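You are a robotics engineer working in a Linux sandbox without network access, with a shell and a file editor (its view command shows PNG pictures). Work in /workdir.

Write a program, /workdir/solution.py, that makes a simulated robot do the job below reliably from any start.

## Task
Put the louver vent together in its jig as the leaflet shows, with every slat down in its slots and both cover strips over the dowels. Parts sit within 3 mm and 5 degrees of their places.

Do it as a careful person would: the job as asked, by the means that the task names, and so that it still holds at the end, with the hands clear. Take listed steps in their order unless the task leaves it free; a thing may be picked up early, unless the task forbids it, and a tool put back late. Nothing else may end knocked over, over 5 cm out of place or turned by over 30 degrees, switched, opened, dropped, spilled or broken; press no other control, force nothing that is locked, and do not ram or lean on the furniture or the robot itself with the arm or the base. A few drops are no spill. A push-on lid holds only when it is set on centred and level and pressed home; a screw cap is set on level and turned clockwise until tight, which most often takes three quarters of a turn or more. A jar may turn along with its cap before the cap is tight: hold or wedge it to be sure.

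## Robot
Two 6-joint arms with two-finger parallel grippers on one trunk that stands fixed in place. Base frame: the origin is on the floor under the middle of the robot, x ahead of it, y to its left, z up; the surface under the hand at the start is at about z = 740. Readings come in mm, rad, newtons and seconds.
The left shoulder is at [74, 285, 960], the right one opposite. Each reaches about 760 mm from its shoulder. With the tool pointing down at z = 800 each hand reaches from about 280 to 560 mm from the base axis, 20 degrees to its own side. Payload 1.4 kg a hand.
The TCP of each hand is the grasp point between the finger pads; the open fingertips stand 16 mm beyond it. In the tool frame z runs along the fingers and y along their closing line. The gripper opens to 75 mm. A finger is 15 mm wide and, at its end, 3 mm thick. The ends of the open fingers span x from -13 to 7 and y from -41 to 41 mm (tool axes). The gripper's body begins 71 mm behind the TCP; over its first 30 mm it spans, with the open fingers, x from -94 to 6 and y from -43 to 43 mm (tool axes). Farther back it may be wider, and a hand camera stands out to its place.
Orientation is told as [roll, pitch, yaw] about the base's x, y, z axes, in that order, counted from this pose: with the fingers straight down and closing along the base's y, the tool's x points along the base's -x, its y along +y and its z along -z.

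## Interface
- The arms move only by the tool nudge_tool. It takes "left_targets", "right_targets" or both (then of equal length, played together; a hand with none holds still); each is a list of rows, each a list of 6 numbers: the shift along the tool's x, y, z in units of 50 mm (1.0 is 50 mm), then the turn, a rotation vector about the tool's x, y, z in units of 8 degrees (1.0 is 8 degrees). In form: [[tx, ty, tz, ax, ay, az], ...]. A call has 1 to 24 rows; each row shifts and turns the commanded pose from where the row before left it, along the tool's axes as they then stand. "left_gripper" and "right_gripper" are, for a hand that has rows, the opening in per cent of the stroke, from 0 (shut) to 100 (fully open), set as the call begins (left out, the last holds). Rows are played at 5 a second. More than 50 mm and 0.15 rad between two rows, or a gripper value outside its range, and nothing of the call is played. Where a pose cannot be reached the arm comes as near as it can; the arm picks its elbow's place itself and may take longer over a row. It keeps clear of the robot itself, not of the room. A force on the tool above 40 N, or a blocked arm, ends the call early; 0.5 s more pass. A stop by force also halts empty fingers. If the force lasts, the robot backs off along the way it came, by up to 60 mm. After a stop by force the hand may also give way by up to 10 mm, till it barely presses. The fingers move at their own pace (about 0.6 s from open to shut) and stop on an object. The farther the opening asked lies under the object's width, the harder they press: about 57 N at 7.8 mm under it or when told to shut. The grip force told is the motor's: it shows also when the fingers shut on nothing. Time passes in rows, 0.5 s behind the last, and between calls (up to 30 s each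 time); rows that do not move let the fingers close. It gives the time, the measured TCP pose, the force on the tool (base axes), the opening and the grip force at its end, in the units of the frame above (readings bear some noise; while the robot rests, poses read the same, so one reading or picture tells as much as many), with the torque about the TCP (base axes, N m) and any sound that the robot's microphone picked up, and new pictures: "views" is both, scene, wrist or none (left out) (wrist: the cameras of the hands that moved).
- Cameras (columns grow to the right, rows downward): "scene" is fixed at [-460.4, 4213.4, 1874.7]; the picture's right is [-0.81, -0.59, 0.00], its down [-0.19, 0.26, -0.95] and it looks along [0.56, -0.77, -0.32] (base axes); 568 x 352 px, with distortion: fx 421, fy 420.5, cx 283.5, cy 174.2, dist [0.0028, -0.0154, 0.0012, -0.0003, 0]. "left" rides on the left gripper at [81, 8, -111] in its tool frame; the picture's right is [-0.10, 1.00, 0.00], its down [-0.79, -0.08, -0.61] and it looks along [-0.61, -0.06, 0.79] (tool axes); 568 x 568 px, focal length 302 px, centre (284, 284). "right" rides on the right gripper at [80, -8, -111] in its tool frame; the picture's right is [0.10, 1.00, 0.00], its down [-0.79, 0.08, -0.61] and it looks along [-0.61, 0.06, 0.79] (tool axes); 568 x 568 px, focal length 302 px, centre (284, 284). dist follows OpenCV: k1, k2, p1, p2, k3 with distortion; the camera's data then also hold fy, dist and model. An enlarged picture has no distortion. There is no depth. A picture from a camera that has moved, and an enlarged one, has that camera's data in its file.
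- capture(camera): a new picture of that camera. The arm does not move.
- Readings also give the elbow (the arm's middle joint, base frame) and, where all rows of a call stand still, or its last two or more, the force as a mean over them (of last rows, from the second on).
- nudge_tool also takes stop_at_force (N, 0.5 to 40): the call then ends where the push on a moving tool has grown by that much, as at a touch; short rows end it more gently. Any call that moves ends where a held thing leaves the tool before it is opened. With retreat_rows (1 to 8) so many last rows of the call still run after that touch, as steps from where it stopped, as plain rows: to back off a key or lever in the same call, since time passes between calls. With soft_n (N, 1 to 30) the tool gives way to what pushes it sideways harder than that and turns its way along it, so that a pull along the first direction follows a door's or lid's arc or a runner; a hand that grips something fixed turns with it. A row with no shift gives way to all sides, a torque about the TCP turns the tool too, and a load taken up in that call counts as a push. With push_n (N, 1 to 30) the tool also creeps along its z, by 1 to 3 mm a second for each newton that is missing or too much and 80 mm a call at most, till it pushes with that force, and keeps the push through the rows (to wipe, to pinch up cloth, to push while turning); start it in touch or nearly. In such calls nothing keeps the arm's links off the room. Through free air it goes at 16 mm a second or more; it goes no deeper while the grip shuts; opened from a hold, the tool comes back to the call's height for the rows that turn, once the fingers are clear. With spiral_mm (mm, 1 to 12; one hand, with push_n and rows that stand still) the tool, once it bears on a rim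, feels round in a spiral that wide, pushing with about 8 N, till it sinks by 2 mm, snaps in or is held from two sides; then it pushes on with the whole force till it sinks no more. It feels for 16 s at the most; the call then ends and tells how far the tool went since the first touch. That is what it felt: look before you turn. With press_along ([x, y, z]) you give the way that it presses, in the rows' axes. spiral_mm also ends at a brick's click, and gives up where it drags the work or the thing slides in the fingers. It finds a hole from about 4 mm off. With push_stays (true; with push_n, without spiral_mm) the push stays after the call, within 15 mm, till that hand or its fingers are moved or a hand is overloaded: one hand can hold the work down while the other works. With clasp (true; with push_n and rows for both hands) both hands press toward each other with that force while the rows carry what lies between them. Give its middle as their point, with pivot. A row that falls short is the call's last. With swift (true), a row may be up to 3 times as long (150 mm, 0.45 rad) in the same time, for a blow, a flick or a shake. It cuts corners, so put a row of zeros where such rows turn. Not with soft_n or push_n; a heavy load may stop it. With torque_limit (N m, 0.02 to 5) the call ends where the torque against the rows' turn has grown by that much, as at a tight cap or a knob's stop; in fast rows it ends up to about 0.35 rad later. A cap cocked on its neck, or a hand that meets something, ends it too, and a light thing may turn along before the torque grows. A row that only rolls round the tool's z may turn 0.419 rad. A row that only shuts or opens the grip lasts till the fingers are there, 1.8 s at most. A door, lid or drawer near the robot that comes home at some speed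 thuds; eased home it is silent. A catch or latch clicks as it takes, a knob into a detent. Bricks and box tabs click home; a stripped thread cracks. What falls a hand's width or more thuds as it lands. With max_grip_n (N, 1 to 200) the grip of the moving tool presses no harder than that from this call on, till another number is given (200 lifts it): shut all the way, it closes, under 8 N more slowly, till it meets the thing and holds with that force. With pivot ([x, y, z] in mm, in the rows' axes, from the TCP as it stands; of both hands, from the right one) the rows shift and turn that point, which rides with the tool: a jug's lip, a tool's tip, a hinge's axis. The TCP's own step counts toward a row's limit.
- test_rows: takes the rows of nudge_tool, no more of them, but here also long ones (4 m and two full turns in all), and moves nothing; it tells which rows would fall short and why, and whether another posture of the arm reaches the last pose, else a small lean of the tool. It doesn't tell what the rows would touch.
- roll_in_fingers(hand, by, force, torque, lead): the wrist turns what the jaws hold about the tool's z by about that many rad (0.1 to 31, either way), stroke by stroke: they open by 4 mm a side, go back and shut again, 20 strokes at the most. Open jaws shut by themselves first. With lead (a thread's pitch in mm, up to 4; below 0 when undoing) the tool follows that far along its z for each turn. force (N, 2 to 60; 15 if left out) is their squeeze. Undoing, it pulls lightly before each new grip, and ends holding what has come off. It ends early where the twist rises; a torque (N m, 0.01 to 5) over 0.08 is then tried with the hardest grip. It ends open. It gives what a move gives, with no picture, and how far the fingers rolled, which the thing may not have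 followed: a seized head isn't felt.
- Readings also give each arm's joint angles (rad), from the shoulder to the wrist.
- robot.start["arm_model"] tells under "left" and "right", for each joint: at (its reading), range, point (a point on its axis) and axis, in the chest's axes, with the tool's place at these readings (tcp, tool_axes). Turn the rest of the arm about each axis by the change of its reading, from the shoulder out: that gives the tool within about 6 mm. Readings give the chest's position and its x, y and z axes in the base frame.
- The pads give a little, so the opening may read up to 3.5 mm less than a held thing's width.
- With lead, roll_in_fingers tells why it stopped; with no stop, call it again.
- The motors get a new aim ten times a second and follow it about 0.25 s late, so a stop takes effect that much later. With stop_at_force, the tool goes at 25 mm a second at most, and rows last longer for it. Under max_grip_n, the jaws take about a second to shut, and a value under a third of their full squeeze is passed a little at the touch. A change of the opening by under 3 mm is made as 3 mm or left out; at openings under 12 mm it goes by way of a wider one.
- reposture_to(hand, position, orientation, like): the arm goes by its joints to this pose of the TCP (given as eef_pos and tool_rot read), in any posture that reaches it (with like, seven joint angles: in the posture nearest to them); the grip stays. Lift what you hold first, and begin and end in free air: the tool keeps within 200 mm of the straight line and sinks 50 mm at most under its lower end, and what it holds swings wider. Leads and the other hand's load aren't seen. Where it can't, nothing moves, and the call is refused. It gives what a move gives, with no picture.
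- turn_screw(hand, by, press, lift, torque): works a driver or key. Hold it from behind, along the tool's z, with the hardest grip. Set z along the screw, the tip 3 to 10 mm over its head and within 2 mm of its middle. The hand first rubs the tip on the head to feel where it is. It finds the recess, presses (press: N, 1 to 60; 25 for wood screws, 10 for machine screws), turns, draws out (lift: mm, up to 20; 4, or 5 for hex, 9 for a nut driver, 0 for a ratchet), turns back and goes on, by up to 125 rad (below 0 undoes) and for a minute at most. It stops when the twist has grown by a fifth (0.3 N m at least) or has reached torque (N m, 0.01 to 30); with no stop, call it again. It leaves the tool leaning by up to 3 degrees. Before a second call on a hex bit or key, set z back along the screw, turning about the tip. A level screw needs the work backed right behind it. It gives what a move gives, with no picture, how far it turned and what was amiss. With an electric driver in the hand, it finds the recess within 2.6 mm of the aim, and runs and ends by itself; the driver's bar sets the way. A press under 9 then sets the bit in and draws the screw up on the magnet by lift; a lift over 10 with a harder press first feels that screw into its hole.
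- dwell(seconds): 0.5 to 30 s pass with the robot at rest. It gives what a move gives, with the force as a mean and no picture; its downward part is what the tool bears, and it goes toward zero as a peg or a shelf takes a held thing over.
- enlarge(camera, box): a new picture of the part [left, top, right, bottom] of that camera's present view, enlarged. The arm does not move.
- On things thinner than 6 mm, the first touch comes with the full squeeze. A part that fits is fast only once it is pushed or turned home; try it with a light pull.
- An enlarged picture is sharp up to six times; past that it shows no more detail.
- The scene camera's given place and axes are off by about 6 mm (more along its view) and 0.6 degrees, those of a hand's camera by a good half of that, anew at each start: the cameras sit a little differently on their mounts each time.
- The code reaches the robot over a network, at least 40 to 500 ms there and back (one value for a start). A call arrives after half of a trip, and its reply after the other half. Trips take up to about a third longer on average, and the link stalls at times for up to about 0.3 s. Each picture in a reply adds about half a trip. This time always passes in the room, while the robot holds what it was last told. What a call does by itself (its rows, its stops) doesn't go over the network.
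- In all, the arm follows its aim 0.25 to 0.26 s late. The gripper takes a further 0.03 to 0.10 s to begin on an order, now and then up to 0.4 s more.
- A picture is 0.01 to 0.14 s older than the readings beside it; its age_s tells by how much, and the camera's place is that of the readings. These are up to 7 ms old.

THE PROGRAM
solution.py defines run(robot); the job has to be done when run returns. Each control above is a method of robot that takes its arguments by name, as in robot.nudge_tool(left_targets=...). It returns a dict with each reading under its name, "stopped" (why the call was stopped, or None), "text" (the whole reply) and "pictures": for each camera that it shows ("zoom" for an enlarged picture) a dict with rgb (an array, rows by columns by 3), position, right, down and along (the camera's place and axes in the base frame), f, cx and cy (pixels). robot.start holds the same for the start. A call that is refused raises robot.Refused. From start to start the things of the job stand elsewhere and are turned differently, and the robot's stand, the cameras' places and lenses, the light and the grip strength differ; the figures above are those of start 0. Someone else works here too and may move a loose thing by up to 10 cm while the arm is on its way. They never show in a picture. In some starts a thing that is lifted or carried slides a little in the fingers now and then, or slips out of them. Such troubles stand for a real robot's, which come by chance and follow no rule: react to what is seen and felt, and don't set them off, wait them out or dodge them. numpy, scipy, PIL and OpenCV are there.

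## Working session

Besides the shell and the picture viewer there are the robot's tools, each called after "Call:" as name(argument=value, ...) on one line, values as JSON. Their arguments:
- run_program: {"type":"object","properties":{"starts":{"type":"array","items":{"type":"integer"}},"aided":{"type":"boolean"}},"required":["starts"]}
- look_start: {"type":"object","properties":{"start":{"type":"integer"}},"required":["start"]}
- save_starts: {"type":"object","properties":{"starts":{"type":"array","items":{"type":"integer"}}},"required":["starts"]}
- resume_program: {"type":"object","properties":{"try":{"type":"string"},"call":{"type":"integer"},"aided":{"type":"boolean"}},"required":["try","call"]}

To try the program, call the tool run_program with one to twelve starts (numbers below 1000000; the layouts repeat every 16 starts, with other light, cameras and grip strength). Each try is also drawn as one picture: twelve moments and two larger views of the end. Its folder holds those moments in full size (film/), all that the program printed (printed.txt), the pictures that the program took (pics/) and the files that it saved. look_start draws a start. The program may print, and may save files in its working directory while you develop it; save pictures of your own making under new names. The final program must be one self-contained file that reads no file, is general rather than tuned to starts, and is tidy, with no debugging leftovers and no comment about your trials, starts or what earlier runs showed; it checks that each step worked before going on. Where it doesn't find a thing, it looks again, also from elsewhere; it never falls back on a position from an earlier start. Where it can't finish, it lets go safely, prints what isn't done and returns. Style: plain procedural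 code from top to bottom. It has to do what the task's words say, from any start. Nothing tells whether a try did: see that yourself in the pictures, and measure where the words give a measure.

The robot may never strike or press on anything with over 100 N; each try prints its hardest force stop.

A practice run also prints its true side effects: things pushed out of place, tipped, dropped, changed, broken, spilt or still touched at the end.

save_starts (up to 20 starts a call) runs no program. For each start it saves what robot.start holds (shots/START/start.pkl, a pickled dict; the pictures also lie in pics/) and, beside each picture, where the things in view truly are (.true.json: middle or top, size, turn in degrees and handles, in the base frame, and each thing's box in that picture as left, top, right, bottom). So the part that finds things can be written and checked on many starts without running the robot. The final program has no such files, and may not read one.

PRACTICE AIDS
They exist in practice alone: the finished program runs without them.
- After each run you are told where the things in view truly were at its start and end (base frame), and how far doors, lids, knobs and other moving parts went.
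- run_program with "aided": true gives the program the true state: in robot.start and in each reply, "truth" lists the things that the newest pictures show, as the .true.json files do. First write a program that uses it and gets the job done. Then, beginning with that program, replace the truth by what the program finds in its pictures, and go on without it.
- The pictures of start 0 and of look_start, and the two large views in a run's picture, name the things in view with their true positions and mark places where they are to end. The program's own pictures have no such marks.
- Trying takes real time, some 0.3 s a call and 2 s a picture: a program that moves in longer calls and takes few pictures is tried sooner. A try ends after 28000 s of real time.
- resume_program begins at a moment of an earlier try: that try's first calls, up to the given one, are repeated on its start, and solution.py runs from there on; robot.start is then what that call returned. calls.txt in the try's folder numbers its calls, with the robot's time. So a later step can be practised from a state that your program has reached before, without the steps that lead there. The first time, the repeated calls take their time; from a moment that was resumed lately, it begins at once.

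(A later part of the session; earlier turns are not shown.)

```bash
cd /workdir && cat src/g_grasps.py
```

```text
# ---------------------------------------------------------------- grasps and seats
# A grasp is the tool's pose in the part's frame. A seat's frame lies where the part's middle is to
# end, x along the part, y outward and z against the way in.

# Per kind: how deep the fingertips go, the off-centre distance that costs one point, the hover height.
HANDLING = {'near stile': (22, 50, 32), 'far stile': (22, 50, 32), 'rail': (22, 50, 42), 'strip': (20, 65, 36),
            'slat': (12, 45, 62), 'dowel': (14, 30, 55)}
EXTRA_LEG = 7.0
DOWEL_PUSHES = (4, 9, 14, 18, 22, 25, 28, 31, 34, 34)    # N, one after the other till it is home


def symmetries(kind):
    if kind == 'dowel':
        roll, flip = grid(np.arange(0, 360, 15), (0, 180))
        return spin(x=roll) @ spin(z=flip)
    count = {'rail': 2, 'strip': 4, 'slat': 4}.get(kind, 1)
    return spin([0, 0, 180, 0], [0, 0, 0, 180], [0, 180, 0, 0])[:count]


def grasps(kind):
    """The grasps that differ by more than a symmetry, with their widths and costs."""
    depth, lever, _ = HANDLING[kind]
    x, y, z = MODEL[kind]['half']
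    if kind == 'dowel':
        pitch = np.r_[np.arange(-60, 61, 15), np.tile([-105, -90, -75, 75, 90, 105], 2)]
        offset = np.r_[np.full(9, x - depth / 2), np.repeat([x - 11, 0], 6)]
        pad = np.where(np.abs(pitch) > 70, 12, 16 - depth / 2)
        G = shift(offset) @ spin(y=pitch - 90) @ shift(1, 0, -pad)
        return G, np.full(len(G), 2 * y), np.minimum((pitch / 30) ** 2, 5)
    rolls = (0, 90) if len(symmetries(kind)) == 4 else (0, 90, 180, 270)
    flips = (0, 180) if len(symmetries(kind)) == 1 else (0,)
    roll, flip, offset, pitch = grid(rolls, flips, np.linspace(12 - x, x - 12, 15), (-45, -35, -24, -12, 0, 12, 24, 35))
    across, high = np.where(roll % 180, z, y), np.where(roll % 180, y, z)
    tips = high - np.minimum(depth, 2 * high - np.minimum(high / 2.4, 2.5)) + 7.7 * np.abs(np.sin(np.radians(pitch)))
    G = spin(x=roll) @ shift(offset, 0, tips) @ spin(z=flip) @ spin(y=180 + pitch) @ shift(0.7, 0, -16)
    return G, 2 * across, (offset / lever) ** 2 + (pitch / 35) ** 2 + 2.0 * (roll != 0)


def list_seats():
    """The seats in the jig's frame, in the leaflet's order, each with the points of others that it hangs on."""
    seats = {}

    def seat(title, kind, F, anchors=(), fit=np.eye(4)):
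        anchors = [(seats[other], np.array(point, float)) for other, *point in anchors]
        seats[title] = dict(title=title, kind=kind, frame=shift(z=BOARD) @ F, fit=fit, anchors=anchors, name=None)

    x, y = HOLE
    depths, sides = (('far', x), ('near', -x)), (('left', y), ('right', -y))
    for depth, X in depths:
        seat(depth + ' stile', depth + ' stile', shift(X, 0, 19) @ spin(z=-90 * np.sign(X)), fit=spin(z=180 * (X < 0)))
    for side, Y in sides:
        seat(side + ' rail', 'rail', shift(0, Y, 19) @ spin(z=180 * (Y < 0)), [(d + ' stile', X, Y, 30) for d, X in depths])
    for (side, Y), (depth, X) in itertools.product(sides, depths):
        seat(f'{depth} {side} dowel', 'dowel', shift(X, Y, 29), [(side + ' rail', X, Y, 50)], spin(y=-90))
    sunk = (19 - SLOT_FLOOR - 3 * np.sin(np.radians(SLANT))) / np.cos(np.radians(SLANT)) - 18
    for k, top in enumerate(SLOT_TOPS):
        seat(f'slat {k + 1} from the left', 'slat', shift(0, -top, 38) @ spin(x=SLANT) @ shift(0, -0.4, -sunk),
             [(d + ' stile', X, -top, 50) for d, X in depths])
    for depth, X in depths:
        seat(depth + ' strip', 'strip', shift(X, 0, 44) @ spin(z=-90 * np.sign(X)),
             [(f'{depth} {side} dowel', X, Y, 68) for side, Y in sides])
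    return list(seats.values())


def seat_frame(seat):
    """A seat's frame in the room, moved with the parts that it hangs on."""
    F = seat['frame']
    moves = [put(NODE[other['name']]['T'] @ inv(other['frame'] @ other['fit']), [point])[0] - point
             for other, point in seat['anchors']]
    if moves:
        F = shift(*np.mean(moves, 0)[:2]) @ F
    if len(moves) == 2:
        span = seat['anchors'][1][1] - seat['anchors'][0][1]
        F = frame(F[:3, 3], turn(UP * np.cross(span, moves[1] - moves[0])[2] / (span @ span)) @ F[:3, :3])
    return pose('jig') @ F


def leans(kind):
    """How a part may stand off its seat when it is let go, and what that costs."""
    if kind == 'slat':
        return shift(z=np.array([1.5, 10, 18, 26])), np.array([0, 1, 2, 3])
    roll = np.array({'dowel': [0], 'rail': [0, -3, -6], 'strip': [0, -3, 3, -6, 6]}.get(kind, [0, -3, 3, -6, 6, -9, 9]))
    _, y, z = MODEL[kind]['half']
    return shift(z=y * np.abs(np.sin(np.radians(roll))) - z) @ spin(x=roll) @ shift(z=z), np.abs(roll) / 2.5


def back_off(T, mm, aloft):
    """A tool pose drawn back: straight up from a part that lies, along the fingers from one aloft."""
    return T @ shift(z=-mm) if aloft else shift(z=mm) @ T


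def reach_cost(hand, *tools):
    room = np.min([solve(hand, T)[1] for T in tools], 0)
    return np.where(room > 0, 2 * np.exp(-np.maximum(room, 0) / 8), np.inf)


def best_holds(hand, tools, away, costs, widths, spares, bodies, others=None):
    """For each grasp (first axis) its cheapest variant that the arm reaches with free open fingers."""
    best, variant, opening = np.full(len(tools), np.inf), np.zeros(len(tools), int), np.zeros(len(tools))
    g, v = np.nonzero(costs < np.inf)
    costs = costs[g, v] + reach_cost(hand, tools[g, v], away[g, v])
    queue = np.argsort(costs)
    for _ in range(12):
        queue = queue[costs[queue] < np.minimum(best[g[queue]], best.min() + 10)]
        batch, queue = queue[:150], queue[150:]
        for width, (spare, extra) in itertools.product(np.unique(widths[g[batch]]), spares):
            k = batch[(widths[g[batch]] == width) & (costs[batch] + extra < best[g[batch]])]
            wide = min(width + spare, STROKE)
            a = solve(hand, np.array([tools[g[k], v[k]], away[g[k], v[k]]]))[0]
            for n, free in zip(k, clearance(balls(hand, a, wide), bodies, others).min(0)):
                total = costs[n] + extra + max(3.5 - free, 0)
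                if free > 0.2 and total < best[g[n]]:
                    best[g[n]], variant[g[n]], opening[g[n]] = total, v[n], wide
    return best, variant, opening


def ways_to_take(hand, name, G, widths, costs):
    """Per grasp: the cost, the tool's pose in the part's frame before the fingers shut, and the opening.

    A far bar may be taken askew: it comes square to the pads as they shut."""
    kind, T, aloft = NODE[name]['kind'], pose(name), NODE[name]['parent'] in HANDS
    rolls, yaws = [0, -8, 8, -16, 16, -23, 23, -30, 30], [0, -14, 14, -28, 28]
    if aloft or kind in ('slat', 'dowel'):
        rolls, yaws = [0] if aloft or kind == 'dowel' else [0, -4, 4, -8, 8, -12, 12, -16, 16, -20, 20], [0]
    s, roll, yaw = grid(np.arange(len(symmetries(kind))), rolls, yaws)
    tools = T @ symmetries(kind)[s] @ G[:, None]
    costs = np.where(aloft | (tools[..., 2, 2] < -0.3), costs[:, None] + np.abs(roll) / 5.5 + np.abs(yaw) / 8, np.inf)
    pads = frame(put(tools, [(-3, 0, 8)])[..., 0, :]) @ spin(z=np.degrees(np.arctan2(T[1, 0], T[0, 0])))
    tools = pads @ shift(z=np.abs(roll) / 7) @ spin(z=yaw) @ spin(x=roll) @ inv(pads) @ tools
    bodies = obstacles() + [(T, kind)] * aloft
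    others = present_balls(OTHER[hand], False) if aloft else None
    spares = ((20, 0), (28, 0.2), (37, 0.4), (13, 0.8), (7, 2.5))
    cost, v, opening = best_holds(hand, tools, back_off(tools, 35, aloft), costs, widths, spares, bodies, others)
    return cost, inv(T) @ tools[np.arange(len(G)), v], opening


def ways_to_seat(hand, name, seat, G, widths, costs):
    """Per grasp: the cost, the part's pose in the seat's frame as it is let go, and the opening."""
    kind, F = NODE[name]['kind'], seat_frame(seat)
    M, extra = leans(kind)
    m, s = grid(np.arange(len(M)), np.arange(len(symmetries(kind))))
    parts = M[m] @ seat['fit'] @ symmetries(kind)[s]
    tools = F @ parts @ G[:, None]
    away = F @ shift(z=HANDLING[kind][2] - 12 - M[m, 2, 3]) @ parts @ G[:, None]
    costs = np.where(tools[..., 2, 2] < -0.2, costs[:, None] + extra[m], np.inf)
    if kind == 'dowel':
        costs = costs + (aims(hand, tools, -DOWEL_PUSHES[-1] * UP)[1] / 0.62) ** 4
    cost, v, opening = best_holds(hand, tools, away, costs, widths, ((16, 0), (9, 0.4)), obstacles([name]))
    return cost, parts[v], opening


def self_clear(kind, G):
    """True where the hand's body and camera keep clear of the part that it holds."""
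    body = np.concatenate([put(G, PALM_BALLS[:, :3]), np.tile(PALM_BALLS[:, 3:], (len(G), 1, 1))], -1)
    return clearance(body + (0, 0, 2000, 0), [(shift(z=2000), kind)]) > 3


def find_stopover(name, G, widths, giver, before, taker, after, aloft):
    """A leg to a place on the table or in the air from which a second grasp gets the part to its seat."""
    rng, kind, count = JOB['rng'], NODE[name]['kind'], 30000
    S, bodies = symmetries(kind), obstacles([name])
    i, j = (rng.choice(len(G), count, p=unit(np.exp((c.min() - c) / 6)) ** 2) for c in (before, after))
    if aloft:
        T = frame(rng.uniform((240, -160, 850), (520, 160, 930), (count, 3)), Rotation.random(count, rng).as_matrix())
    else:
        height = TABLE + MODEL[kind]['half'][2]
        places = vacant(name, rng.uniform((220, -450, 0), (680, 450, 360), (count, 3)), np.eye(4), height)
        T, i, j = level_pose(places, height), i[:len(places)], j[:len(places)]
    give, take = T @ G[i], T @ S[rng.integers(len(S), size=len(T))] @ G[j]
    costs = before[i] + after[j] + reach_cost(giver, give, back_off(give, 45, aloft))
    outline = corners(MODEL[kind]['half'] * (not aloft))
    k = np.flatnonzero((costs < np.inf) & (over_bench(put(T, outline)).min(1) > (40 if aloft else -5)))
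    costs = costs[k] + reach_cost(taker, take[k], back_off(take[k], 45, aloft))
    costs += EXTRA_LEG + aloft + np.linalg.norm(T[k, :3, 3] - pose(name)[:3, 3], axis=1) / 250
    if aloft:
        rough = np.vstack([PALM_BALLS[6::3], (0, 0, 8, 9), (-30, 0, -30, 25)])
        apart = np.linalg.norm(put(give[k], rough[:, :3])[:, :, None] - put(take[k], rough[:, :3])[:, None], axis=-1)
        costs[(apart - rough[:, 3] - rough[:, 3:]).min((1, 2)) < 15] = np.inf
    for cost, n in zip(np.sort(costs[costs < np.inf])[:200], k[np.argsort(costs)]):
        giving = balls(giver, solve(giver, give[n])[0], widths[i[n]] + 16)
        taking = balls(taker, solve(taker, take[n])[0], widths[j[n]] + 20)
        loaded = balls(giver, solve(giver, shift(z=16 * (not aloft)) @ give[n])[0], widths[i[n]], (kind, inv(G[i[n]])))
        if (clearance(loaded, bodies) > (30 if aloft else 15)
                and clearance(np.vstack([giving, taking]), bodies) > (30 if aloft else 2)
                and (not aloft or clearance(taking, [], giving) > 10)):
            return [dict(cost=cost, hand=giver, grasp=i[n], stopover=T[n], aloft=aloft)]
    return []


def plan_leg(name, seat):
    """The next leg of a part's way to its seat: which hand takes it how, and where it goes."""
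    kind, holder = NODE[name]['kind'], NODE[name]['parent']
    G, widths, costs = grasps(kind)
    costs = np.where(self_clear(kind, G), costs + JOB['rng'].uniform(0, len(JOB['setbacks']), len(G)), np.inf)
    if holder in HANDS:
        G, widths, costs = np.vstack([G, [inv(NODE[name]['T'])]]), np.r_[widths, ARM[holder]['width']], np.r_[costs, np.inf]
    takes, puts, legs = {}, {}, []
    for hand in HANDS:
        own = np.where(np.arange(len(G)) == len(G) - 1, 0, np.inf)
        takes[hand] = (own,) if hand == holder else ways_to_take(hand, name, G, widths, costs + 5 * (holder in HANDS))
        puts[hand] = ways_to_seat(hand, name, seat, G, widths, takes[hand][0])
        misses = ARM[hand]['misses'] if hand == holder else 0
        legs.append(dict(cost=puts[hand][0].min() + misses ** 2, hand=hand, grasp=puts[hand][0].argmin()))
    if min(leg['cost'] for leg in legs) > EXTRA_LEG + 2:
        after = {hand: ways_to_seat(hand, name, seat, G, widths, costs)[0] for hand in HANDS}
        for giver, taker, aloft in itertools.product(HANDS, HANDS, (True, False)):
            least = takes[giver][0].min() + after[taker].min() + EXTRA_LEG
            if least < min(leg['cost'] for leg in legs) and (giver != taker if aloft else kind not in ('slat', 'dowel')):
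                legs += find_stopover(name, G, widths, giver, takes[giver][0], taker, after[taker], aloft)
    leg = min(legs, key=lambda leg: leg['cost'])
    if np.isinf(leg['cost']):
        raise Setback('no way to take it was found')
    hand, g = leg['hand'], leg['grasp']
    leg.update(name=name, grasp=G[g], width=widths[g], part=puts[hand][1][g], release=puts[hand][2][g])
    if hand != holder:
        leg.update(approach=takes[hand][1][g], opening=takes[hand][2][g])
    return leg
```

```bash
cd /workdir && cat src/h_job.py
```

```text
# ---------------------------------------------------------------- taking and placing
# The way into each seat, in the seat's frame: rows of x, then y and z of the end that goes in first
# and y and z of the other end. Each part feels along what it meets, so the rows overshoot a little.

STILE_WAY = (168, [(4, -4, 32, -4, 32), (4, -4, 18, -4, 28), (4, -4, 7, -4, 18), (-3.5, -4, 7, -4, 18),
                   (-3.5, -4, 6.5, -4, 6.5), (0, 3.5, 6, 3.5, 6), (0, 1.5, 0, 1.5, 0)])
WAY_IN = {
    'near stile': STILE_WAY, 'far stile': STILE_WAY,
    'rail': (82, [(3.5, 4, 45, 4, 45), (3.5, 4, 26, 4, 33), (3.5, 4, 14.5, 4, 23), (-3.5, 4, 14.5, 4, 23),
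                  (-3.5, 4, 14, 4, 14), (0, -3.5, 14, -3.5, 14), (0, -1, 0, -1, 0)]),
    'dowel': (100, [(0, 0, 55, 0, 55), (0, 0, 42, 0, 42), (0, 0, 35, 0, 35)]),
    'slat': (87, [(3.5, 14, 58, 14, 58), (3.5, 5, 45, 5, 56), (3.5, -1.4, 37, 3, 48), (-3, -1.5, 36, 3, 47),
                  (-3, -1.5, 35, 3, 42.5), (-3, -1.5, 34, -1.5, 36), (0, -0.5, 26, -0.5, 26), (0, 0, 0, 0, 0)]),
    'strip': (149, [(0, 0, 36, 0, 36), (0, 0, 26, 0, 26), (0, 0, 14, 0, 14), (0, 0, 0, 0, 0)])}
SLIDES = (28, -28, 56, -56, 84, -84)


def way_in(kind, lift, mirrored):
    half, rows = WAY_IN[kind]
    x, y1, z1, y2, z2 = np.array(rows, float).T
    z1, z2, sign = np.maximum(z1 - lift, 0), np.maximum(z2 - lift, 0), -1 if mirrored else 1
    slope = sign * np.degrees(0.5 / half)
    return shift(sign * x, (y1 + y2) / 2, (z1 + z2) / 2) @ spin(0, slope * (z1 - z2), slope * (y2 - y1))


def borne_out(tally, least=0.42):
    return support(tally) > least and tally[1, 0] + 1.5 > 0.8 * least * tally[1, 1]


def refit(name, views, doubts, about=np.eye(4), loose=None, slides=()):
    """Fit a thing anew, allowing it more and more to have moved. Gives the best tally that is borne out."""
    saved, best = snapshot(), (0, None, None)
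    for k, (doubt, slide) in enumerate([(doubt, 0) for doubt in doubts] + [(doubts[-1], slide) for slide in slides]):
        NODE[name]['T'] = NODE[name]['T'] @ shift(slide)
        loosen(loose or name, doubt, about)
        tally = sum(measure_all(view, [name])[name] for view in views)
        score = credit(tally) - 0.03 * min(k, 4)
        if borne_out(tally) and score > best[0] and (tally[1, 0] > 6 or not slide):
            best = score, snapshot(), tally
        restore(saved)
        if best[0] > 0.65:
            break
    if best[1]:
        restore(best[1])
    take_reading(views[-1]['reply'])
    return best[2]


def refit_in_hand(name, views, slides=()):
    """A held part can slide on the pads and swing about them. True if it is seen."""
    doubts = [spread((mm, 0.1, mm), (0.2, degrees, 0.2)) for mm, degrees in ((0.7, 0.7), (4, 4), (13, 11))]
    doubts = doubts[:2] if NODE[name]['kind'] == 'dowel' and len(views) < 2 else doubts
    return refit(name, views, doubts, inv(NODE[name]['T']) @ PADS, slides=slides) is not None


def views_on(hand, name, points=()):
    """This hand's view as it stands, enlarged too if the part is small in it; its neighbours are fitted."""
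    views = [take_view(hand)]
    neighbours(name, views[0])
    for view in close_view(views[0], np.vstack([marks(name), *points])):
        neighbours(name, view)
        views = [view]
    return views


def forget(name):
    """Take a thing as lost; a slat or dowel that stood in its holder is lost with it."""
    holder = NODE[name]['parent']
    NODE[holder if holder in ('comb', 'block') else name]['known'] = False


def let_go(hand, width):
    """Open the fingers; the part is then taken to be where they held it."""
    name = ARM[hand]['holds']
    set_node(name, 'jig', inv(pose('jig')) @ pose(name), spread(1, 0.5))
    ARM[hand]['holds'] = None
    set_grip(hand, max(width, 13))


def still_there(hand, name):
    """Look whether a part lies where it lay. A bar's end has to be seen, if need be from elsewhere."""
    holder, views = NODE[name]['parent'], views_on(hand, name)
    if holder in HANDS:
        return refit_in_hand(name, views)
    doubts, loose = [spread(0.7, 0.3), spread(3, 1.5)], name if holder == 'jig' else holder
    tally = refit(name, views, doubts, loose=loose)
    if tally is None or tally[1, 1] < 4:
        go(hand, choose_view(hand, [marks(name)]))
        tally = refit(name, views_on(hand, name), doubts, loose=loose)
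    if tally is None:
        forget(name)
    return tally is not None


def take(leg):
    """Look at the part from just over it, grip it and lift it."""
    hand, name = leg['hand'], leg['name']
    holder = NODE[name]['parent']
    aloft = holder in HANDS

    def tool(mm):
        return within_reach(hand, back_off(pose(name) @ leg['approach'], mm, aloft))

    go(hand, tool(70), leg['opening'])
    if not still_there(hand, name):
        raise Setback(f'the {name} was not where it had been')
    if gap(pose(hand), tool(70))[0] > 25:
        go(hand, tool(70))
    settle(hand, tool(30), within=1.5)
    glide(hand, [pose(name) @ leg['approach']], 5, jiggle=0.5)
    set_grip(hand, 0)
    if ARM[hand]['width'] < leg['width'] - 4.2:
        set_grip(hand, leg['opening'])
        glide(hand, [back_off(pose(hand), 60, aloft)])
        if not aloft:
            forget(name)
        raise Setback(f'the fingers missed the {name}')
    askew = min(gap(leg['approach'], S @ leg['grasp'])[1] for S in symmetries(NODE[name]['kind'])) / 10
    set_node(name, hand, inv(leg['grasp']), spread(0.3, 0.5))
    loosen(name, spread((1.5 + askew, 0, 1.5 + askew), (0.5, 1 + askew, 0.3)), leg['grasp'] @ PADS)
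    ARM[hand].update(holds=name, misses=0)
    if aloft:
        ARM[holder]['holds'] = None
        set_grip(holder, ARM[holder]['width'] + 20)
        glide(holder, [back_off(pose(holder), 55, True)])
    else:
        start = pose(hand)
        glide(hand, [back_off(start, 28, False)], 4, jiggle=0.5)
        glide(hand, [within_reach(hand, back_off(start, 70, False))])
    refit_in_hand(name, [take_view(hand)])


def leave(leg):
    """Bring the held part to its stopover: hold it out to the other hand, or set it on the table."""
    hand, name = leg['hand'], leg['name']
    T = leg['stopover'] @ leg['grasp']
    if leg['aloft']:
        go(hand, T)
        settle(hand, T)
        return
    go(hand, back_off(T, 40, False))
    refit_in_hand(name, [view_of(OTHER[hand], [marks(name)])], SLIDES)
    T = leg['stopover'] @ inv(NODE[name]['T'])
    settle(hand, back_off(T, 20, False))
    glide(hand, [back_off(T, -8, False)], 3)
    let_go(hand, leg['width'] + 18)
    glide(hand, [back_off(T, 60, False)])


def surroundings(seat):
    """Points of the jig and of the seated parts close to a seat."""
    points = np.vstack([put(pose(n), MODEL[NODE[n]['kind']]['edges'][:, :3]) for n in ['jig'] + JOB['seated']])
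    local = put(inv(seat_frame(seat) @ seat['fit']), points)
    near = np.flatnonzero((np.abs(local) < MODEL[seat['kind']]['half'] + 25).all(1) & (points[:, 2] > TABLE + BOARD + 5))
    return points[near[::len(near) // 60 + 1]]


def off_seat(name, seat, part=None):
    """How far the two ends of a part lie from their places, in the seat's axes."""
    half = MODEL[seat['kind']]['half'][0]
    ends = triple([-half, half], 0, 0)
    have = put(inv(seat_frame(seat)) @ pose(name), ends)
    want = put(seat['fit'] if part is None else part, ends)
    return min((have - want, have[::-1] - want), key=np.linalg.norm)


def height(leg, seat):
    """How far a part stands over the place at which it is to be let go."""
    return off_seat(leg['name'], seat, leg['part'])[:, 2].mean()


def tool_at(leg, seat, offset):
    """The tool's pose that holds the part so far off the place at which it is to be let go."""
    return seat_frame(seat) @ offset @ leg['part'] @ inv(NODE[leg['name']]['T'])


def work_in(leg, seat, way):
    """Take a loose-fitting part along its way in, pushing while it hangs back. True if it went in."""
    hand, name, out = leg['hand'], leg['name'], seat_frame(seat)[:3, 2]

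    def work_to(offsets, forces):
        glide(hand, tool_at(leg, seat, offsets), 1.5, 0.5, push=-out * forces[0])
        for newtons in (*forces[1:], None):
            behind = height(leg, seat) - offsets[-1][2, 3]
            if behind < 1.5 or not newtons:
                return behind
            glide(hand, [tool_at(leg, seat, shift(z=behind - 2) @ offsets[-1])], 2.5, 0.7, 1.3, -out * newtons)

    if work_to(way[2:-1], [0, 2.5]) > 3.5:
        return False
    weight = 2 * (seat['kind'] != 'slat')
    behind = work_to(way[-1:], weight + np.array([0, 3, 6, 10]))
    glide(hand, [tool_at(leg, seat, shift(z=behind))], 3, 0.5, push=-out * weight)
    refit_in_hand(name, views_on(OTHER[hand], name, [surroundings(seat)]))
    return off_seat(name, seat, leg['part'])[:, 2].max() < (8 if seat['kind'] in ('slat', 'strip') else 4)


def drive_home(leg, seat):
    """Press a held dowel into its tight hole, harder each time. False if it stands beside the hole."""
    hand, high = leg['hand'], height(leg, seat)
    for count, newtons in enumerate(DOWEL_PUSHES):
        try:
            glide(hand, [tool_at(leg, seat, shift(z=high - 1))], 8, 0.3, 0.6, -UP * newtons)
        except Setback:
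            return True
        glide(hand, [tool_at(leg, seat, shift(z=height(leg, seat) + 0.3 * newtons))], 10, 0.3, 0.6, -UP)
        high = height(leg, seat)
        if high < 0.8 or count == 1 and high > 35.5:
            break
    return high < 35.5


def release(leg, seat):
    hand, out = leg['hand'], seat_frame(seat)[:3, 2]
    let_go(hand, leg['release'])
    glide(hand, [frame(out * 25) @ pose(hand), frame(out * 35 + UP * 30) @ pose(hand)], 6)


def watch(hand, name, seat):
    """Take a hand's camera to a new place from which it sees the part and its seat."""
    post = choose_view(hand, [marks(name), surroundings(seat)], JOB['eyes'])
    JOB['eyes'].append((post @ NODE[hand + ' camera']['T'])[:3, 3])
    go(hand, post, 0)


def put_in(leg, seat):
    """Carry the held part over its seat, work it in while the other hand watches, and let go."""
    hand, name, kind = leg['hand'], leg['name'], seat['kind']
    way = way_in(kind, leg['part'][2, 3] if kind == 'slat' else 0, ARM[hand]['misses'] % 2)
    ARM[hand]['misses'] += 1
    go(hand, tool_at(leg, seat, way[0]))
    settle(hand, tool_at(leg, seat, way[0]), within=3)
    watch(OTHER[hand], name, seat)
    around = [surroundings(seat)]
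    if not refit_in_hand(name, views_on(hand, name, around) + views_on(OTHER[hand], name, around), SLIDES):
        raise Setback(f'the {name} was not seen in the hand')
    if gap(pose(hand), tool_at(leg, seat, way[0]))[0] > 12:
        raise Setback(f'the {name} had slid in the fingers')
    settle(hand, tool_at(leg, seat, way[1]), 5)
    if kind == 'dowel':
        glide(hand, tool_at(leg, seat, way[2:]), 1.5, 0.5)
    if not (drive_home(leg, seat) if kind == 'dowel' else work_in(leg, seat, way)):
        glide(hand, tool_at(leg, seat, way[1::-1]), 3, jiggle=0.6)
        raise Setback(f'the {name} did not go in')
    release(leg, seat)


def drive_again(leg, seat):
    """Grip a dowel that stands too high in its hole afresh, and press it on."""
    hand, name = leg['hand'], leg['name']
    T = seat_frame(seat) @ shift(z=height(leg, seat)) @ leg['part'] @ leg['grasp']
    go(hand, back_off(T, 50, False), leg['release'])
    settle(hand, back_off(T, 22, False))
    glide(hand, [T], 3, jiggle=0.5)
    set_grip(hand, 0)
    set_node(name, hand, inv(pose(hand)) @ pose(name), spread(0.5, 0.5))
    ARM[hand]['holds'] = name
    drive_home(leg, seat)
    release(leg, seat)


def push_home(leg, seat, newtons):
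    """Press a part that stands too high down into its seat with the shut fingertips."""
    hand, F, half = leg['hand'], seat_frame(seat), MODEL[seat['kind']]['half']
    high = off_seat(leg['name'], seat)[:, 2]
    along = np.clip((high[1] - high[0]) / 10, -0.6, 0.6) * half[0]
    R = (F @ leg['part'] @ leg['grasp'])[:3, :3]
    tip = (np.interp(R[:, 0] @ F[:3, 2], (-0.1, 0.1), (FINGER_FRONT, FINGER[0, 1])), 0, 16)
    over, down = (frame(put(F, [(along, 0, half[2] + z)])[0] - R @ tip, R) for z in (high.max() + 10, -2))
    go(hand, back_off(over, 30, False), 0)
    settle(hand, over, 6)
    glide(hand, [down], 1.5, jiggle=0.5)
    glide(hand, [pose(hand)], 2.5, 0.5, 1, -F[:3, 2] * newtons)
    glide(hand, [over, back_off(over, 40, False)], 6)


def see_in_seat(hand, name, seat):
    """Find a part that was let go in or over its seat, if need be from other places."""
    F, tilt = seat_frame(seat), np.degrees(1 / MODEL[seat['kind']]['half'][0])
    doubts = [spread((mm, mm, z), (1.4 if seat['kind'] == 'slat' else 2 * mm, tilt * z / 2, tilt * mm))
              for mm, z in ((0.7, 0.7), (1.5, 8), (3, 22))]
    for mover in (None, OTHER[hand], hand):
        if mover:
            watch(mover, name, seat)
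        views = views_on(OTHER[hand], name, [surroundings(seat)]) + views_on(hand, name)
        set_node(name, 'jig', inv(pose('jig')) @ F @ seat['fit'], spread(0.5, 0.2))
        if refit(name, views, doubts, inv(seat['fit'])) is not None:
            return
    forget(name)
    raise Setback(f'the {name} was not seen in its seat')


def check_seat(leg, seat):
    """Look whether a part that was let go sits in its seat, and press it home if it stands proud."""
    name = leg['name']
    for newtons in (3, 7, 12, None):
        see_in_seat(leg['hand'], name, seat)
        off = off_seat(name, seat)
        if np.abs(off[:, :2]).max() < 4 and off[:, 2].max() < 2:
            return
        if np.abs(off[:, :2]).max() > 4 and seat['kind'] != 'dowel' or not newtons:
            break
        drive_again(leg, seat) if seat['kind'] == 'dowel' else push_home(leg, seat, newtons)
    raise (DeadEnd if seat['kind'] == 'dowel' else Setback)(f'the {name} does not sit in its seat')


# ---------------------------------------------------------------- the job

def next_leg(seat):
    """Plan for the part of this kind that is in a hand, astray or else the handiest."""
    spare = [n for n, node in NODE.items() if node['kind'] == seat['kind'] and n not in JOB['seated']]
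    held = [n for n in spare if NODE[n]['parent'] in HANDS]
    for name in [] if held else spare:
        while not known(name):
            search(name if NODE[name]['parent'] == 'jig' else NODE[name]['parent'])
    astray = [n for n in spare if NODE[n]['parent'] == 'jig']
    legs, why = [], None
    for name in held or astray or sorted({spare[0], spare[-1]}):
        try:
            legs.append(plan_leg(name, seat))
        except Setback as setback:
            why = setback
    if not legs:
        raise why
    return min(legs, key=lambda leg: leg['cost'])


def notice_drops():
    take_reading(JOB['robot'].dwell(seconds=0.5))
    for hand in HANDS:
        name = ARM[hand]['holds']
        if name and ARM[hand]['width'] < 1.2:
            let_go(hand, 0)
            forget(name)


def put_away(hand):
    """Lower what a hand still holds onto a free place of the bench, and let go."""
    name, rng = ARM[hand]['holds'], JOB['rng']
    low = marks(name)[:, 2].min() - TABLE
    T = frame(rng.uniform((-300, -300, -low), (300, 300, -low), (3000, 3))) @ pose(hand)
    T[:, :3, :3] = spin(z=rng.uniform(-90, 90, len(T)))[:, :3, :3] @ T[:, :3, :3]
    T = T[reach_cost(hand, T, back_off(T, 60, False)) < np.inf]
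    arms = balls(hand, solve(hand, back_off(T, 12, False))[0], ARM[hand]['width'] + 18, load_of(hand))
    T = T[np.argmax(np.minimum(clearance(arms, obstacles()), 10) - np.linalg.norm(T[:, :3, 3] - pose(hand)[:3, 3], axis=1) / 300)]
    go(hand, back_off(T, 50, False))
    glide(hand, [back_off(T, -4, False)], 4)
    let_go(hand, ARM[hand]['width'] + 18)
    glide(hand, [back_off(T, 60, False)])


def fill(seat):
    """Get a part into this seat."""
    JOB.update(eyes=[], setbacks=[], shyness=0)
    for _ in range(40):
        try:
            notice_drops()
            leg = next_leg(seat)
            if 'approach' in leg:
                take(leg)
            elif 'stopover' in leg:
                leave(leg)
            else:
                put_in(leg, seat)
                check_seat(leg, seat)
                seat['name'] = leg['name']
                JOB['seated'].append(leg['name'])
                return
        except Setback as setback:
            JOB['setbacks'].append(setback)
            if len(JOB['setbacks']) > 11:
                raise DeadEnd(setback)
    raise DeadEnd('it took too many steps')


def run(robot):
    JOB.update(robot=robot, seated=[])
    build_models()
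    start_filter(robot.start)
    for hand in HANDS:
        measure_fingers(make_view(hand, robot.start['pictures'][hand]))
    survey()
    for seat in list_seats():
        try:
            fill(seat)
        except DeadEnd as why:
            print(f'Not done: the {seat["title"]} and what follows it; {why}.')
            break
    for hand in HANDS:
        try:
            if ARM[hand]['holds']:
                put_away(hand)
            park(hand)
        except Setback as setback:
            print(f'The {hand} hand was not drawn back: {setback}.')
```

```bash
cd /workdir && cat src/a_head.py src/b_models.py
```

```text
"""Put the louver vent together in its jig.

The hand cameras measure everything. Edge models of the parts are fitted to each picture, and one
Kalman filter holds the poses of the parts together with the errors of both arms. Grasps, views and
paths are chosen from the arm model. Lengths are in mm, poses are 4 x 4 matrices in the base frame.
"""
import itertools

import cv2
import numpy as np
from scipy.ndimage import gaussian_filter1d
from scipy.sparse.csgraph import dijkstra
from scipy.spatial import ConvexHull
from scipy.spatial.distance import cdist
from scipy.spatial.transform import Rotation

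HANDS = ('left', 'right')
OTHER = {'left': 'right', 'right': 'left'}
TABLE = 740.0
STROKE = 75.0
UP = np.array([0.0, 0.0, 1.0])

JOB = {}      # the robot, the filter's covariance and the random generator
ARM = {}      # per hand: its build, its errors, its last reading and its command
NODE = {}     # per frame in the filter: its parent, its pose there and its place in the covariance
MODEL = {}    # per kind of thing: edges, solids and size


# ---------------------------------------------------------------- poses

def unit(v):
    v = np.asarray(v, float)
    return v / np.maximum(np.linalg.norm(v, axis=-1, keepdims=True), 1e-12)


def turn(v):
    v = np.asarray(v, float)
    return Rotation.from_rotvec(v.reshape(-1, 3)).as_matrix().reshape(v.shape + (3,))


def frame(p=(0, 0, 0), R=np.eye(3)):
    p, R = np.asarray(p, float), np.asarray(R, float)
    T = np.zeros(np.broadcast_shapes(p.shape[:-1], R.shape[:-2]) + (4, 4))
    T[..., :3, :3], T[..., :3, 3], T[..., 3, 3] = R, p, 1
    return T


def triple(x, y, z):
    return np.stack(np.broadcast_arrays(x, y, z), -1).astype(float)


def shift(x=0, y=0, z=0):
    return frame(triple(x, y, z))


def spin(x=0, y=0, z=0):
    """A pure turn by a rotation vector in degrees."""
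    return frame(R=turn(np.radians(triple(x, y, z))))


def inv(T):
    R = np.swapaxes(T[..., :3, :3], -1, -2)
    return frame(-(R @ T[..., :3, 3:])[..., 0], R)


def put(T, points):
    return np.asarray(points, float) @ np.swapaxes(T[..., :3, :3], -1, -2) + T[..., None, :3, 3]


def twist(d):
    return frame(d[..., :3], turn(d[..., 3:]))


def untwist(T):
    return np.r_[T[:3, 3], Rotation.from_matrix(T[:3, :3]).as_rotvec()]


def adjoint(T):
    R = T[:3, :3]
    return np.block([[R, np.cross(T[:3, 3], R.T).T], [np.zeros((3, 3)), R]])


def gap(A, B):
    """Distance in mm and angle in degrees between two poses."""
    d = untwist(inv(A) @ B)
    return np.linalg.norm(d[:3]), np.degrees(np.linalg.norm(d[3:]))


def spread(mm, degrees):
    return np.r_[np.broadcast_to(mm, 3), np.radians(np.broadcast_to(degrees, 3))]


def grid(*axes):
    return [g.ravel() for g in np.meshgrid(*axes, indexing='ij')]


# ---------------------------------------------------------------- arm model

# Balls round the hand, as rows of centre and radius in the tool frame: palm, wrist, camera and fingers.
PALM_BALLS = np.array([(x, y, -78, 34) for x in (-68, -44, -20) for y in (-30, 30)]
                      + [(-44, 0, -120, 52), (25, 0, -122, 24), (58, 0, -122, 24), (86, 0, -120, 28)], float)
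OWN_BALLS = np.vstack([PALM_BALLS[[0, 1, 4, 5, 6]], (86, 0, -124, 38), (-10, 0, -10, 38)])
STIFFNESS = np.array([80, 80, 80, 10, 10, 10])    # N m per rad


def learn_arm(start, hand):
    """Read the link lengths and joint ranges from the robot's own description."""
    told = start['arm_model'][hand]
    used = [0, 1, 3, 4, 5, 6]
    points = np.array(told['point'])[used] + start['chest position']
    axes = unit(np.array(told['axis'])[used])
    T = frame(np.add(told['tcp'], start['chest position']),
              Rotation.from_matrix(np.array(told['tool_axes']).T).as_matrix())
    wrist = points[5] + axes[5] * ((points[4] - points[5]) @ axes[5])
    arm = ARM[hand] = dict(
        base=points[0] * [1, 1, 0],
        shoulder=(np.linalg.norm(points[1, :2] - points[0, :2]), points[1, 2]),
        links=np.linalg.norm(np.diff(np.vstack([points[1:4], wrist]), axis=0), axis=1),
        wrist=put(inv(T), [wrist])[0], errors=np.zeros(12), holds=None)
    at = angles(hand, T)[0]
    sign = np.sign((forward(hand, at)[2] * axes).sum(1))
    ends = at[:, None] + sign[:, None] * (np.array(told['range'])[used] - np.array(told['at'])[used, None])
    arm['low'], arm['high'] = ends.min(1), ends.max(1)


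def angles(hand, T):
    """Joint angles for tool poses, and by how many mm the arm could still stretch."""
    arm = ARM[hand]
    upper, fore, last = arm['links']
    x, y, z = T[..., :3, 0], T[..., :3, 1], T[..., :3, 2]
    wrist = T[..., :3, 3] + T[..., :3, :3] @ arm['wrist'] - arm['base']
    out = unit(wrist * [1, 1, 0])
    side = np.cross(UP, out)
    lean = np.arcsin(np.clip((z * side).sum(-1), -1, 1))
    dip = np.pi / 2 - np.arctan2((z * out).sum(-1), -z[..., 2])
    r = (wrist * out).sum(-1) - arm['shoulder'][0] - last * np.cos(dip)
    h = wrist[..., 2] - arm['shoulder'][1] + last * np.sin(dip)
    span = np.hypot(r, h)
    bend = np.arccos(np.clip((span ** 2 - upper ** 2 - fore ** 2) / (2 * upper * fore), -1, 1))
    lift = -np.arctan2(h, r) - np.arctan2(fore * np.sin(bend), upper + fore * np.cos(bend))
    roll = np.arctan2((x * side).sum(-1), (y * side).sum(-1))
    a = np.stack([np.arctan2(out[..., 1], out[..., 0]), lift, bend, dip - lift - bend, lean, roll], -1)
    return a, upper + fore - span


def forward(hand, a):
    """Tool pose, a point on each joint's axis and those axes, for joint angles."""
    arm = ARM[hand]
    out = triple(np.cos(a[..., 0]), np.sin(a[..., 0]), 0)
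    side = np.cross(UP, out)
    points = [arm['base'] + 0 * out, arm['base'] + out * arm['shoulder'][0] + UP * arm['shoulder'][1]]
    for k, length in enumerate(arm['links']):
        dip = a[..., 1:k + 2].sum(-1, keepdims=True)
        link = out * np.cos(dip) - UP * np.sin(dip)
        points.append(points[-1] + length * link)
    lean, roll = a[..., 4:5], a[..., 5:6]
    z = link * np.cos(lean) + side * np.sin(lean)
    across = side * np.cos(lean) - link * np.sin(lean)
    y = across * np.cos(roll) - np.cross(across, z) * np.sin(roll)
    R = np.stack([np.cross(y, z), y, z], -1)
    axes = np.stack([UP + 0 * out, side, side, side, np.cross(link, side), z], -2)
    return frame(points[-1] - R @ arm['wrist'], R), np.stack(points + points[-1:], -2), axes


def weight_torques(hand, a):
    """Rough torque of the arm's own weight on each joint, in N m."""
    T, points, axes = forward(hand, a)
    centres = [(points[..., k, :] + points[..., k + 1, :]) / 2 for k in (1, 2, 3, 4)]
    centres.append(put(T, [(-25, 0, -85)])[..., 0, :])
    torques = np.zeros(a.shape)
    for k, (centre, kg) in enumerate(zip(centres, (1.3, 1.0, 0.45, 0.4, 0.75))):
        moment = np.cross(centre[..., None, :] - points, -UP * kg * 0.00981)
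        torques[..., :k + 2] += (moment * axes).sum(-1)[..., :k + 2]
    return torques


def joint_errors(hand, a):
    errors = ARM[hand]['errors']
    return errors[:6] + errors[6:] * weight_torques(hand, a)


def true_pose(hand, a):
    """Where the tool truly is when the joints read a; also the joints' points and axes."""
    base = NODE[hand + ' base']['T']
    T, points, axes = forward(hand, a + joint_errors(hand, a))
    return base @ T @ NODE[hand + ' play']['T'], put(base, points), axes @ base[:3, :3].T


def own_room(hand, a):
    """How far a hand stays from where the robot would stop it for its trunk or the arm's own shoulder."""
    T, points, _ = forward(hand, a)
    centres, radii = put(T, OWN_BALLS[:, :3]), OWN_BALLS[:, 3]
    trunk = np.hypot(np.maximum(centres[..., 0] - 137, 0), np.maximum(centres[..., 2] - 866, 0))
    out = centres - points[..., 1:2, :]
    upper = unit(points[..., 2:3, :] - points[..., 1:2, :])
    arm = np.linalg.norm(out - upper * np.maximum((out * upper).sum(-1, keepdims=True), 0), axis=-1) - 42
    foot = np.linalg.norm(np.maximum(np.abs(centres - ARM[hand]['base']) - UP * 960, 0), axis=-1) - 56
    return (np.minimum(np.minimum(trunk, arm), foot) - radii).min(-1) - JOB['shyness']


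def solve(hand, T):
    """The joint readings that truly put the tool at T, and the room left to the arm's limits."""
    arm = ARM[hand]
    a, stretch = angles(hand, inv(NODE[hand + ' base']['T']) @ T @ inv(NODE[hand + ' play']['T']))
    a = a - joint_errors(hand, a)
    upper, fore = arm['links'][:2]
    span = np.sqrt(upper ** 2 + fore ** 2 + 2 * upper * fore * np.cos(np.maximum(a[..., 2], 0)))
    limits = 100 * np.minimum(a - arm['low'], arm['high'] - a)[..., [0, 1, 3, 4, 5]].min(-1) - 6
    folded = 100 * (arm['high'][2] - a[..., 2]) - 10
    return a, np.min([stretch - 5, upper + fore - span - 5, limits, folded, own_room(hand, a) - 2], 0)


# ---------------------------------------------------------------- shapes of the things
# A part's frame lies in its middle, x along it and z up as it sits in the vent. The jig's frame
# lies on the table, x away from the robot and y to the left.

BOARD = 12.6                   # the jig's floor over the table
STOP = (121.0, 169.0, 12.8)    # inner faces of the red stops, and their height
PAD = (81.0, 129.0, 3.0)       # the raised middle of the jig
HOLE = (101.0, 149.0)          # the dowels' places
SLANT = 40.0                   # of the slots from upright, in degrees
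SLOT_TOPS = -92.3 + 30.54 * np.arange(8)
SLOT_WIDTH = 9.2               # along the stile
SLOT_FLOOR = -13.6
# Sections of a finger: height in the tool frame, its back edge and its thickness.
FINGER = np.array([(16, -8.4, 1.6), (6, -17.5, 3.3), (0, -21.6, 4.4), (-10.7, -28.2, 6.3), (-26, -38, 12.6),
                   (-36, -55, 20), (-45, -73, 25), (-57, -94, 28)])
FINGER_FRONT = 7.0


def hull(points):
    planes = ConvexHull(np.array(points, float)).equations
    return planes[np.unique(np.round(planes, 4), axis=0, return_index=True)[1]]


def corners(half):
    return np.array(list(itertools.product((-1, 1), repeat=3))) * half


def block(xs, ys, zs):
    return hull(list(itertools.product(xs, ys, zs)))


def line(a, b, n, weight=1.0):
    """Edge samples: rows of place, direction and weight."""
    a, b = np.array(a, float), np.array(b, float)
    inset = 1 / max(np.linalg.norm(b - a), 4)
    t = inset + (1 - 2 * inset) * (np.arange(n) + 0.5) / n
    return np.c_[a + t[:, None] * (b - a), np.tile(unit(b - a), (n, 1)), np.full(n, weight)]


def loop(points, counts, weight=1.0):
    return np.vstack([line(points[k], points[(k + 1) % len(points)], n, weight)
                      for k, n in enumerate(counts) if n])


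def rim(x, y, z, counts, weight=1.0):
    return loop([(x, y, z), (-x, y, z), (-x, -y, z), (x, -y, z)], counts * 2, weight)


def ring(x, z, radius):
    t = np.arange(12) * np.pi / 6
    return np.c_[triple(x + radius * np.cos(t), radius * np.sin(t), z), triple(-np.sin(t), np.cos(t), 0), 1 + 0 * t]


def bar(half, along, across):
    x, y, z = half
    edges = [rim(x, y, h, [along, across]) for h in (z, -z)]
    edges += [line((a, b, -z), (a, b, z), max(2, int(z / 3))) for a in (-x, x) for b in (-y, y)]
    return edges, [block((-x, x), (-y, y), (-z, z))]


def jig_shape():
    x, y, height = STOP
    edges, solids = [], []
    for sx, sy in itertools.product((-1, 1), repeat=2):
        outline = np.array([(x, y), (x - 60.5, y), (x - 60.5, y + 17), (x + 17, y + 17),
                            (x + 17, y - 50.5), (x, y - 50.5)]) * (sx, sy)
        heights = (BOARD, BOARD + height)
        edges += [loop([(*p, z) for p in outline], [6, 3, 8, 8, 3, 6]) for z in heights]
        edges += [line((*p, heights[0]), (*p, heights[1]), 2) for p in outline[1:]]
        solids += [block(outline[[1, 3], 0], outline[[1, 3], 1], heights),
                   block(outline[[3, 5], 0], outline[[3, 5], 1], heights)]
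    for x, y, z in ((*PAD[:2], BOARD + PAD[2]), (141.8, 190.0, BOARD)):
        edges.append(rim(x, y, z, [10, 16], 0.5))
        solids.append(block((-x, x), (-y, y), (0, z - 0.5)))
    return edges, solids


def stile_shape(side):
    """The slots open toward side * y and their tops lean toward +x."""
    out, face, back = -19 * side, 19 * side, 9 * side
    lean = (19 - SLOT_FLOOR) * np.tan(np.radians(SLANT))
    edges = [line((-130, out, 19), (130, out, 19), 26)]
    edges += [line((-168, y, -19), (168, y, -19), 16, 0.5) for y in (out, face)]
    solids = [block((-168, 168), (out, back), (-19, 0)), block((-130, 130), (out, back), (-19, 19)),
              block((-168, 168), (out, face), (-19, SLOT_FLOOR))]
    for s in (-1, 1):
        edges += [line((130 * s, out, 19), (130 * s, face, 19), 6), ring(HOLE[1] * s, 0, 5),
                  loop([(130 * s, out, 0), (168 * s, out, 0), (168 * s, face, 0), (130 * s, face, 0)], [5, 6, 5, 0])]
        for y in (out, face):
            edges += [line((130 * s, y, 0), (130 * s, y, 19), 3), line((168 * s, y, -19), (168 * s, y, 0), 3)]
        solids.append(block((130 * s, 168 * s), (out, face), (-19, 0)))
    for a, b in zip(SLOT_TOPS - SLOT_WIDTH / 2, SLOT_TOPS + SLOT_WIDTH / 2):
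        edges += [loop([(a, face, 19), (a, back, 19), (b, back, 19), (b, face, 19)], [2, 2, 2, 0]),
                  loop([(a, face, 19), (a - lean, face, SLOT_FLOOR), (b - lean, face, SLOT_FLOOR), (b, face, 19)],
                       [4, 1, 4, 0])]
    for a, b in zip(np.r_[-130, SLOT_TOPS + SLOT_WIDTH / 2], np.r_[SLOT_TOPS - SLOT_WIDTH / 2, 130]):
        edges.append(line((a, face, 19), (b, face, 19), 3))
        section = [(x, 19) for x in (a, b)] + [(x - lean * (abs(x) < 130), SLOT_FLOOR) for x in (a, b)]
        solids.append(hull([(x, y, z) for x, z in section for y in (back, face)]))
    return edges, solids


def rail_shape():
    edges = [rim(120, 19, 19, [24, 6])]
    for s in (-1, 1):
        edges += [ring(HOLE[0] * s, 19, 5), line((-81.7, 19 * s, -19), (81.7, 19 * s, -19), 10, 0.5),
                  loop([(81.7 * s, -19, 0), (120 * s, -19, 0), (120 * s, 19, 0), (81.7 * s, 19, 0)], [4, 4, 4, 0])]
        for y in (-19, 19):
            edges += [line((81.7 * s, y, 0), (81.7 * s, y, -19), 3), line((120 * s, y, 19), (120 * s, y, 0), 3)]
    return edges, [block((-120, 120), (-19, 19), (0, 19)), block((-81.7, 81.7), (-19, 19), (-19, 19))]


def dowel_shape():
    """Its outline as seen from +z; the model is turned about x to face each camera."""
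    edges = [line((-27, y, 0), (27, y, 0), 14) for y in (-5, 5)]
    return edges, [block((-29, 29), (-3.5, 3.5), (-3.5, 3.5))]


def leaflet_shape():
    foot, top = [(x, y, -132.5) for x in (-210, 210) for y in (-96.5, 96.5)], [(-210, 0, 132.5), (210, 0, 132.5)]
    edges = [line(foot[k], foot[k + 2], 40) for k in (0, 1)]
    edges += [line(p, top[k // 2], 24) for k, p in enumerate(foot)]
    return edges, [hull(foot + top)]


def finger_points(side):
    return np.array([(x, side * y, z) for z, back, thick in FINGER for x in (back, FINGER_FRONT) for y in (0, thick)])


def finger_shape(side):
    """Its edges are those that the hand's own camera sees against the room when it is open."""
    outer = [(FINGER_FRONT, side * thick, z) for z, back, thick in FINGER[:5]]
    inner = [(back, 0, z) for z, back, thick in FINGER[:5]]
    edges = [line(row[k], row[k + 1], 4) for row in (outer, inner) for k in range(4)]
    edges.append(line((FINGER_FRONT, -side, 16), (FINGER_FRONT, 2.6 * side, 16), 2))
    points = finger_points(side)
    return edges, [hull(points[:16]), hull(points[12:])]


def build_models():
    strip = bar((168, 17, 6), 28, 5)
    strip[0].extend(ring(HOLE[1] * s, z, 5.6) for s in (-1, 1) for z in (-6, 6))
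    palm = [block((-94, 8), (-62, 62), (-101, -55)), block((-90, 2), (-46, 46), (-215, -100)),
            block((0, 102), (-24, 24), (-138, -102))]
    shapes = {
        'jig': (jig_shape(), (142, 190, BOARD)),
        'near stile': (stile_shape(1), (168, 19, 19)),
        'far stile': (stile_shape(-1), (168, 19, 19)),
        'rail': (rail_shape(), (120, 19, 19)),
        'strip': (strip, (168, 17, 6)),
        'slat': (bar((91.5, 3, 18), 18, 2), (91.5, 3, 18)),
        'dowel': (dowel_shape(), (29, 5, 5)),
        'comb': (bar((70, 112, 10), 6, 8), (70, 112, 10)),
        'block': (bar((90, 19, 11), 16, 4), (90, 19, 11)),
        'leaflet': (leaflet_shape(), (210, 96.5, 132.5)),
        'finger+': (finger_shape(1), (94, 28, 57)),
        'finger-': (finger_shape(-1), (94, 28, 57)),
        'palm': (([np.zeros((0, 7))], palm), (102, 62, 215)),
        'link': (bar((34, 34, 34), 1, 1), (34, 34, 34)),
        'beam': (([np.zeros((0, 7))], [block((-200, 160), (-545, 545), (770, 859))]), (200, 545, 859)),
        'mast': (([np.zeros((0, 7))], [block((-70, 35), (-40, 40), (859, 1600))]), (70, 40, 1600)),
    }
    for kind, ((edges, solids), half) in shapes.items():
        most = max(len(s) for s in solids)
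        padded = [np.pad(s, ((0, most - len(s)), (0, 0)), 'edge') for s in solids]
        MODEL[kind] = dict(edges=np.vstack(edges), solids=np.array(padded), half=np.array(half, float))
```

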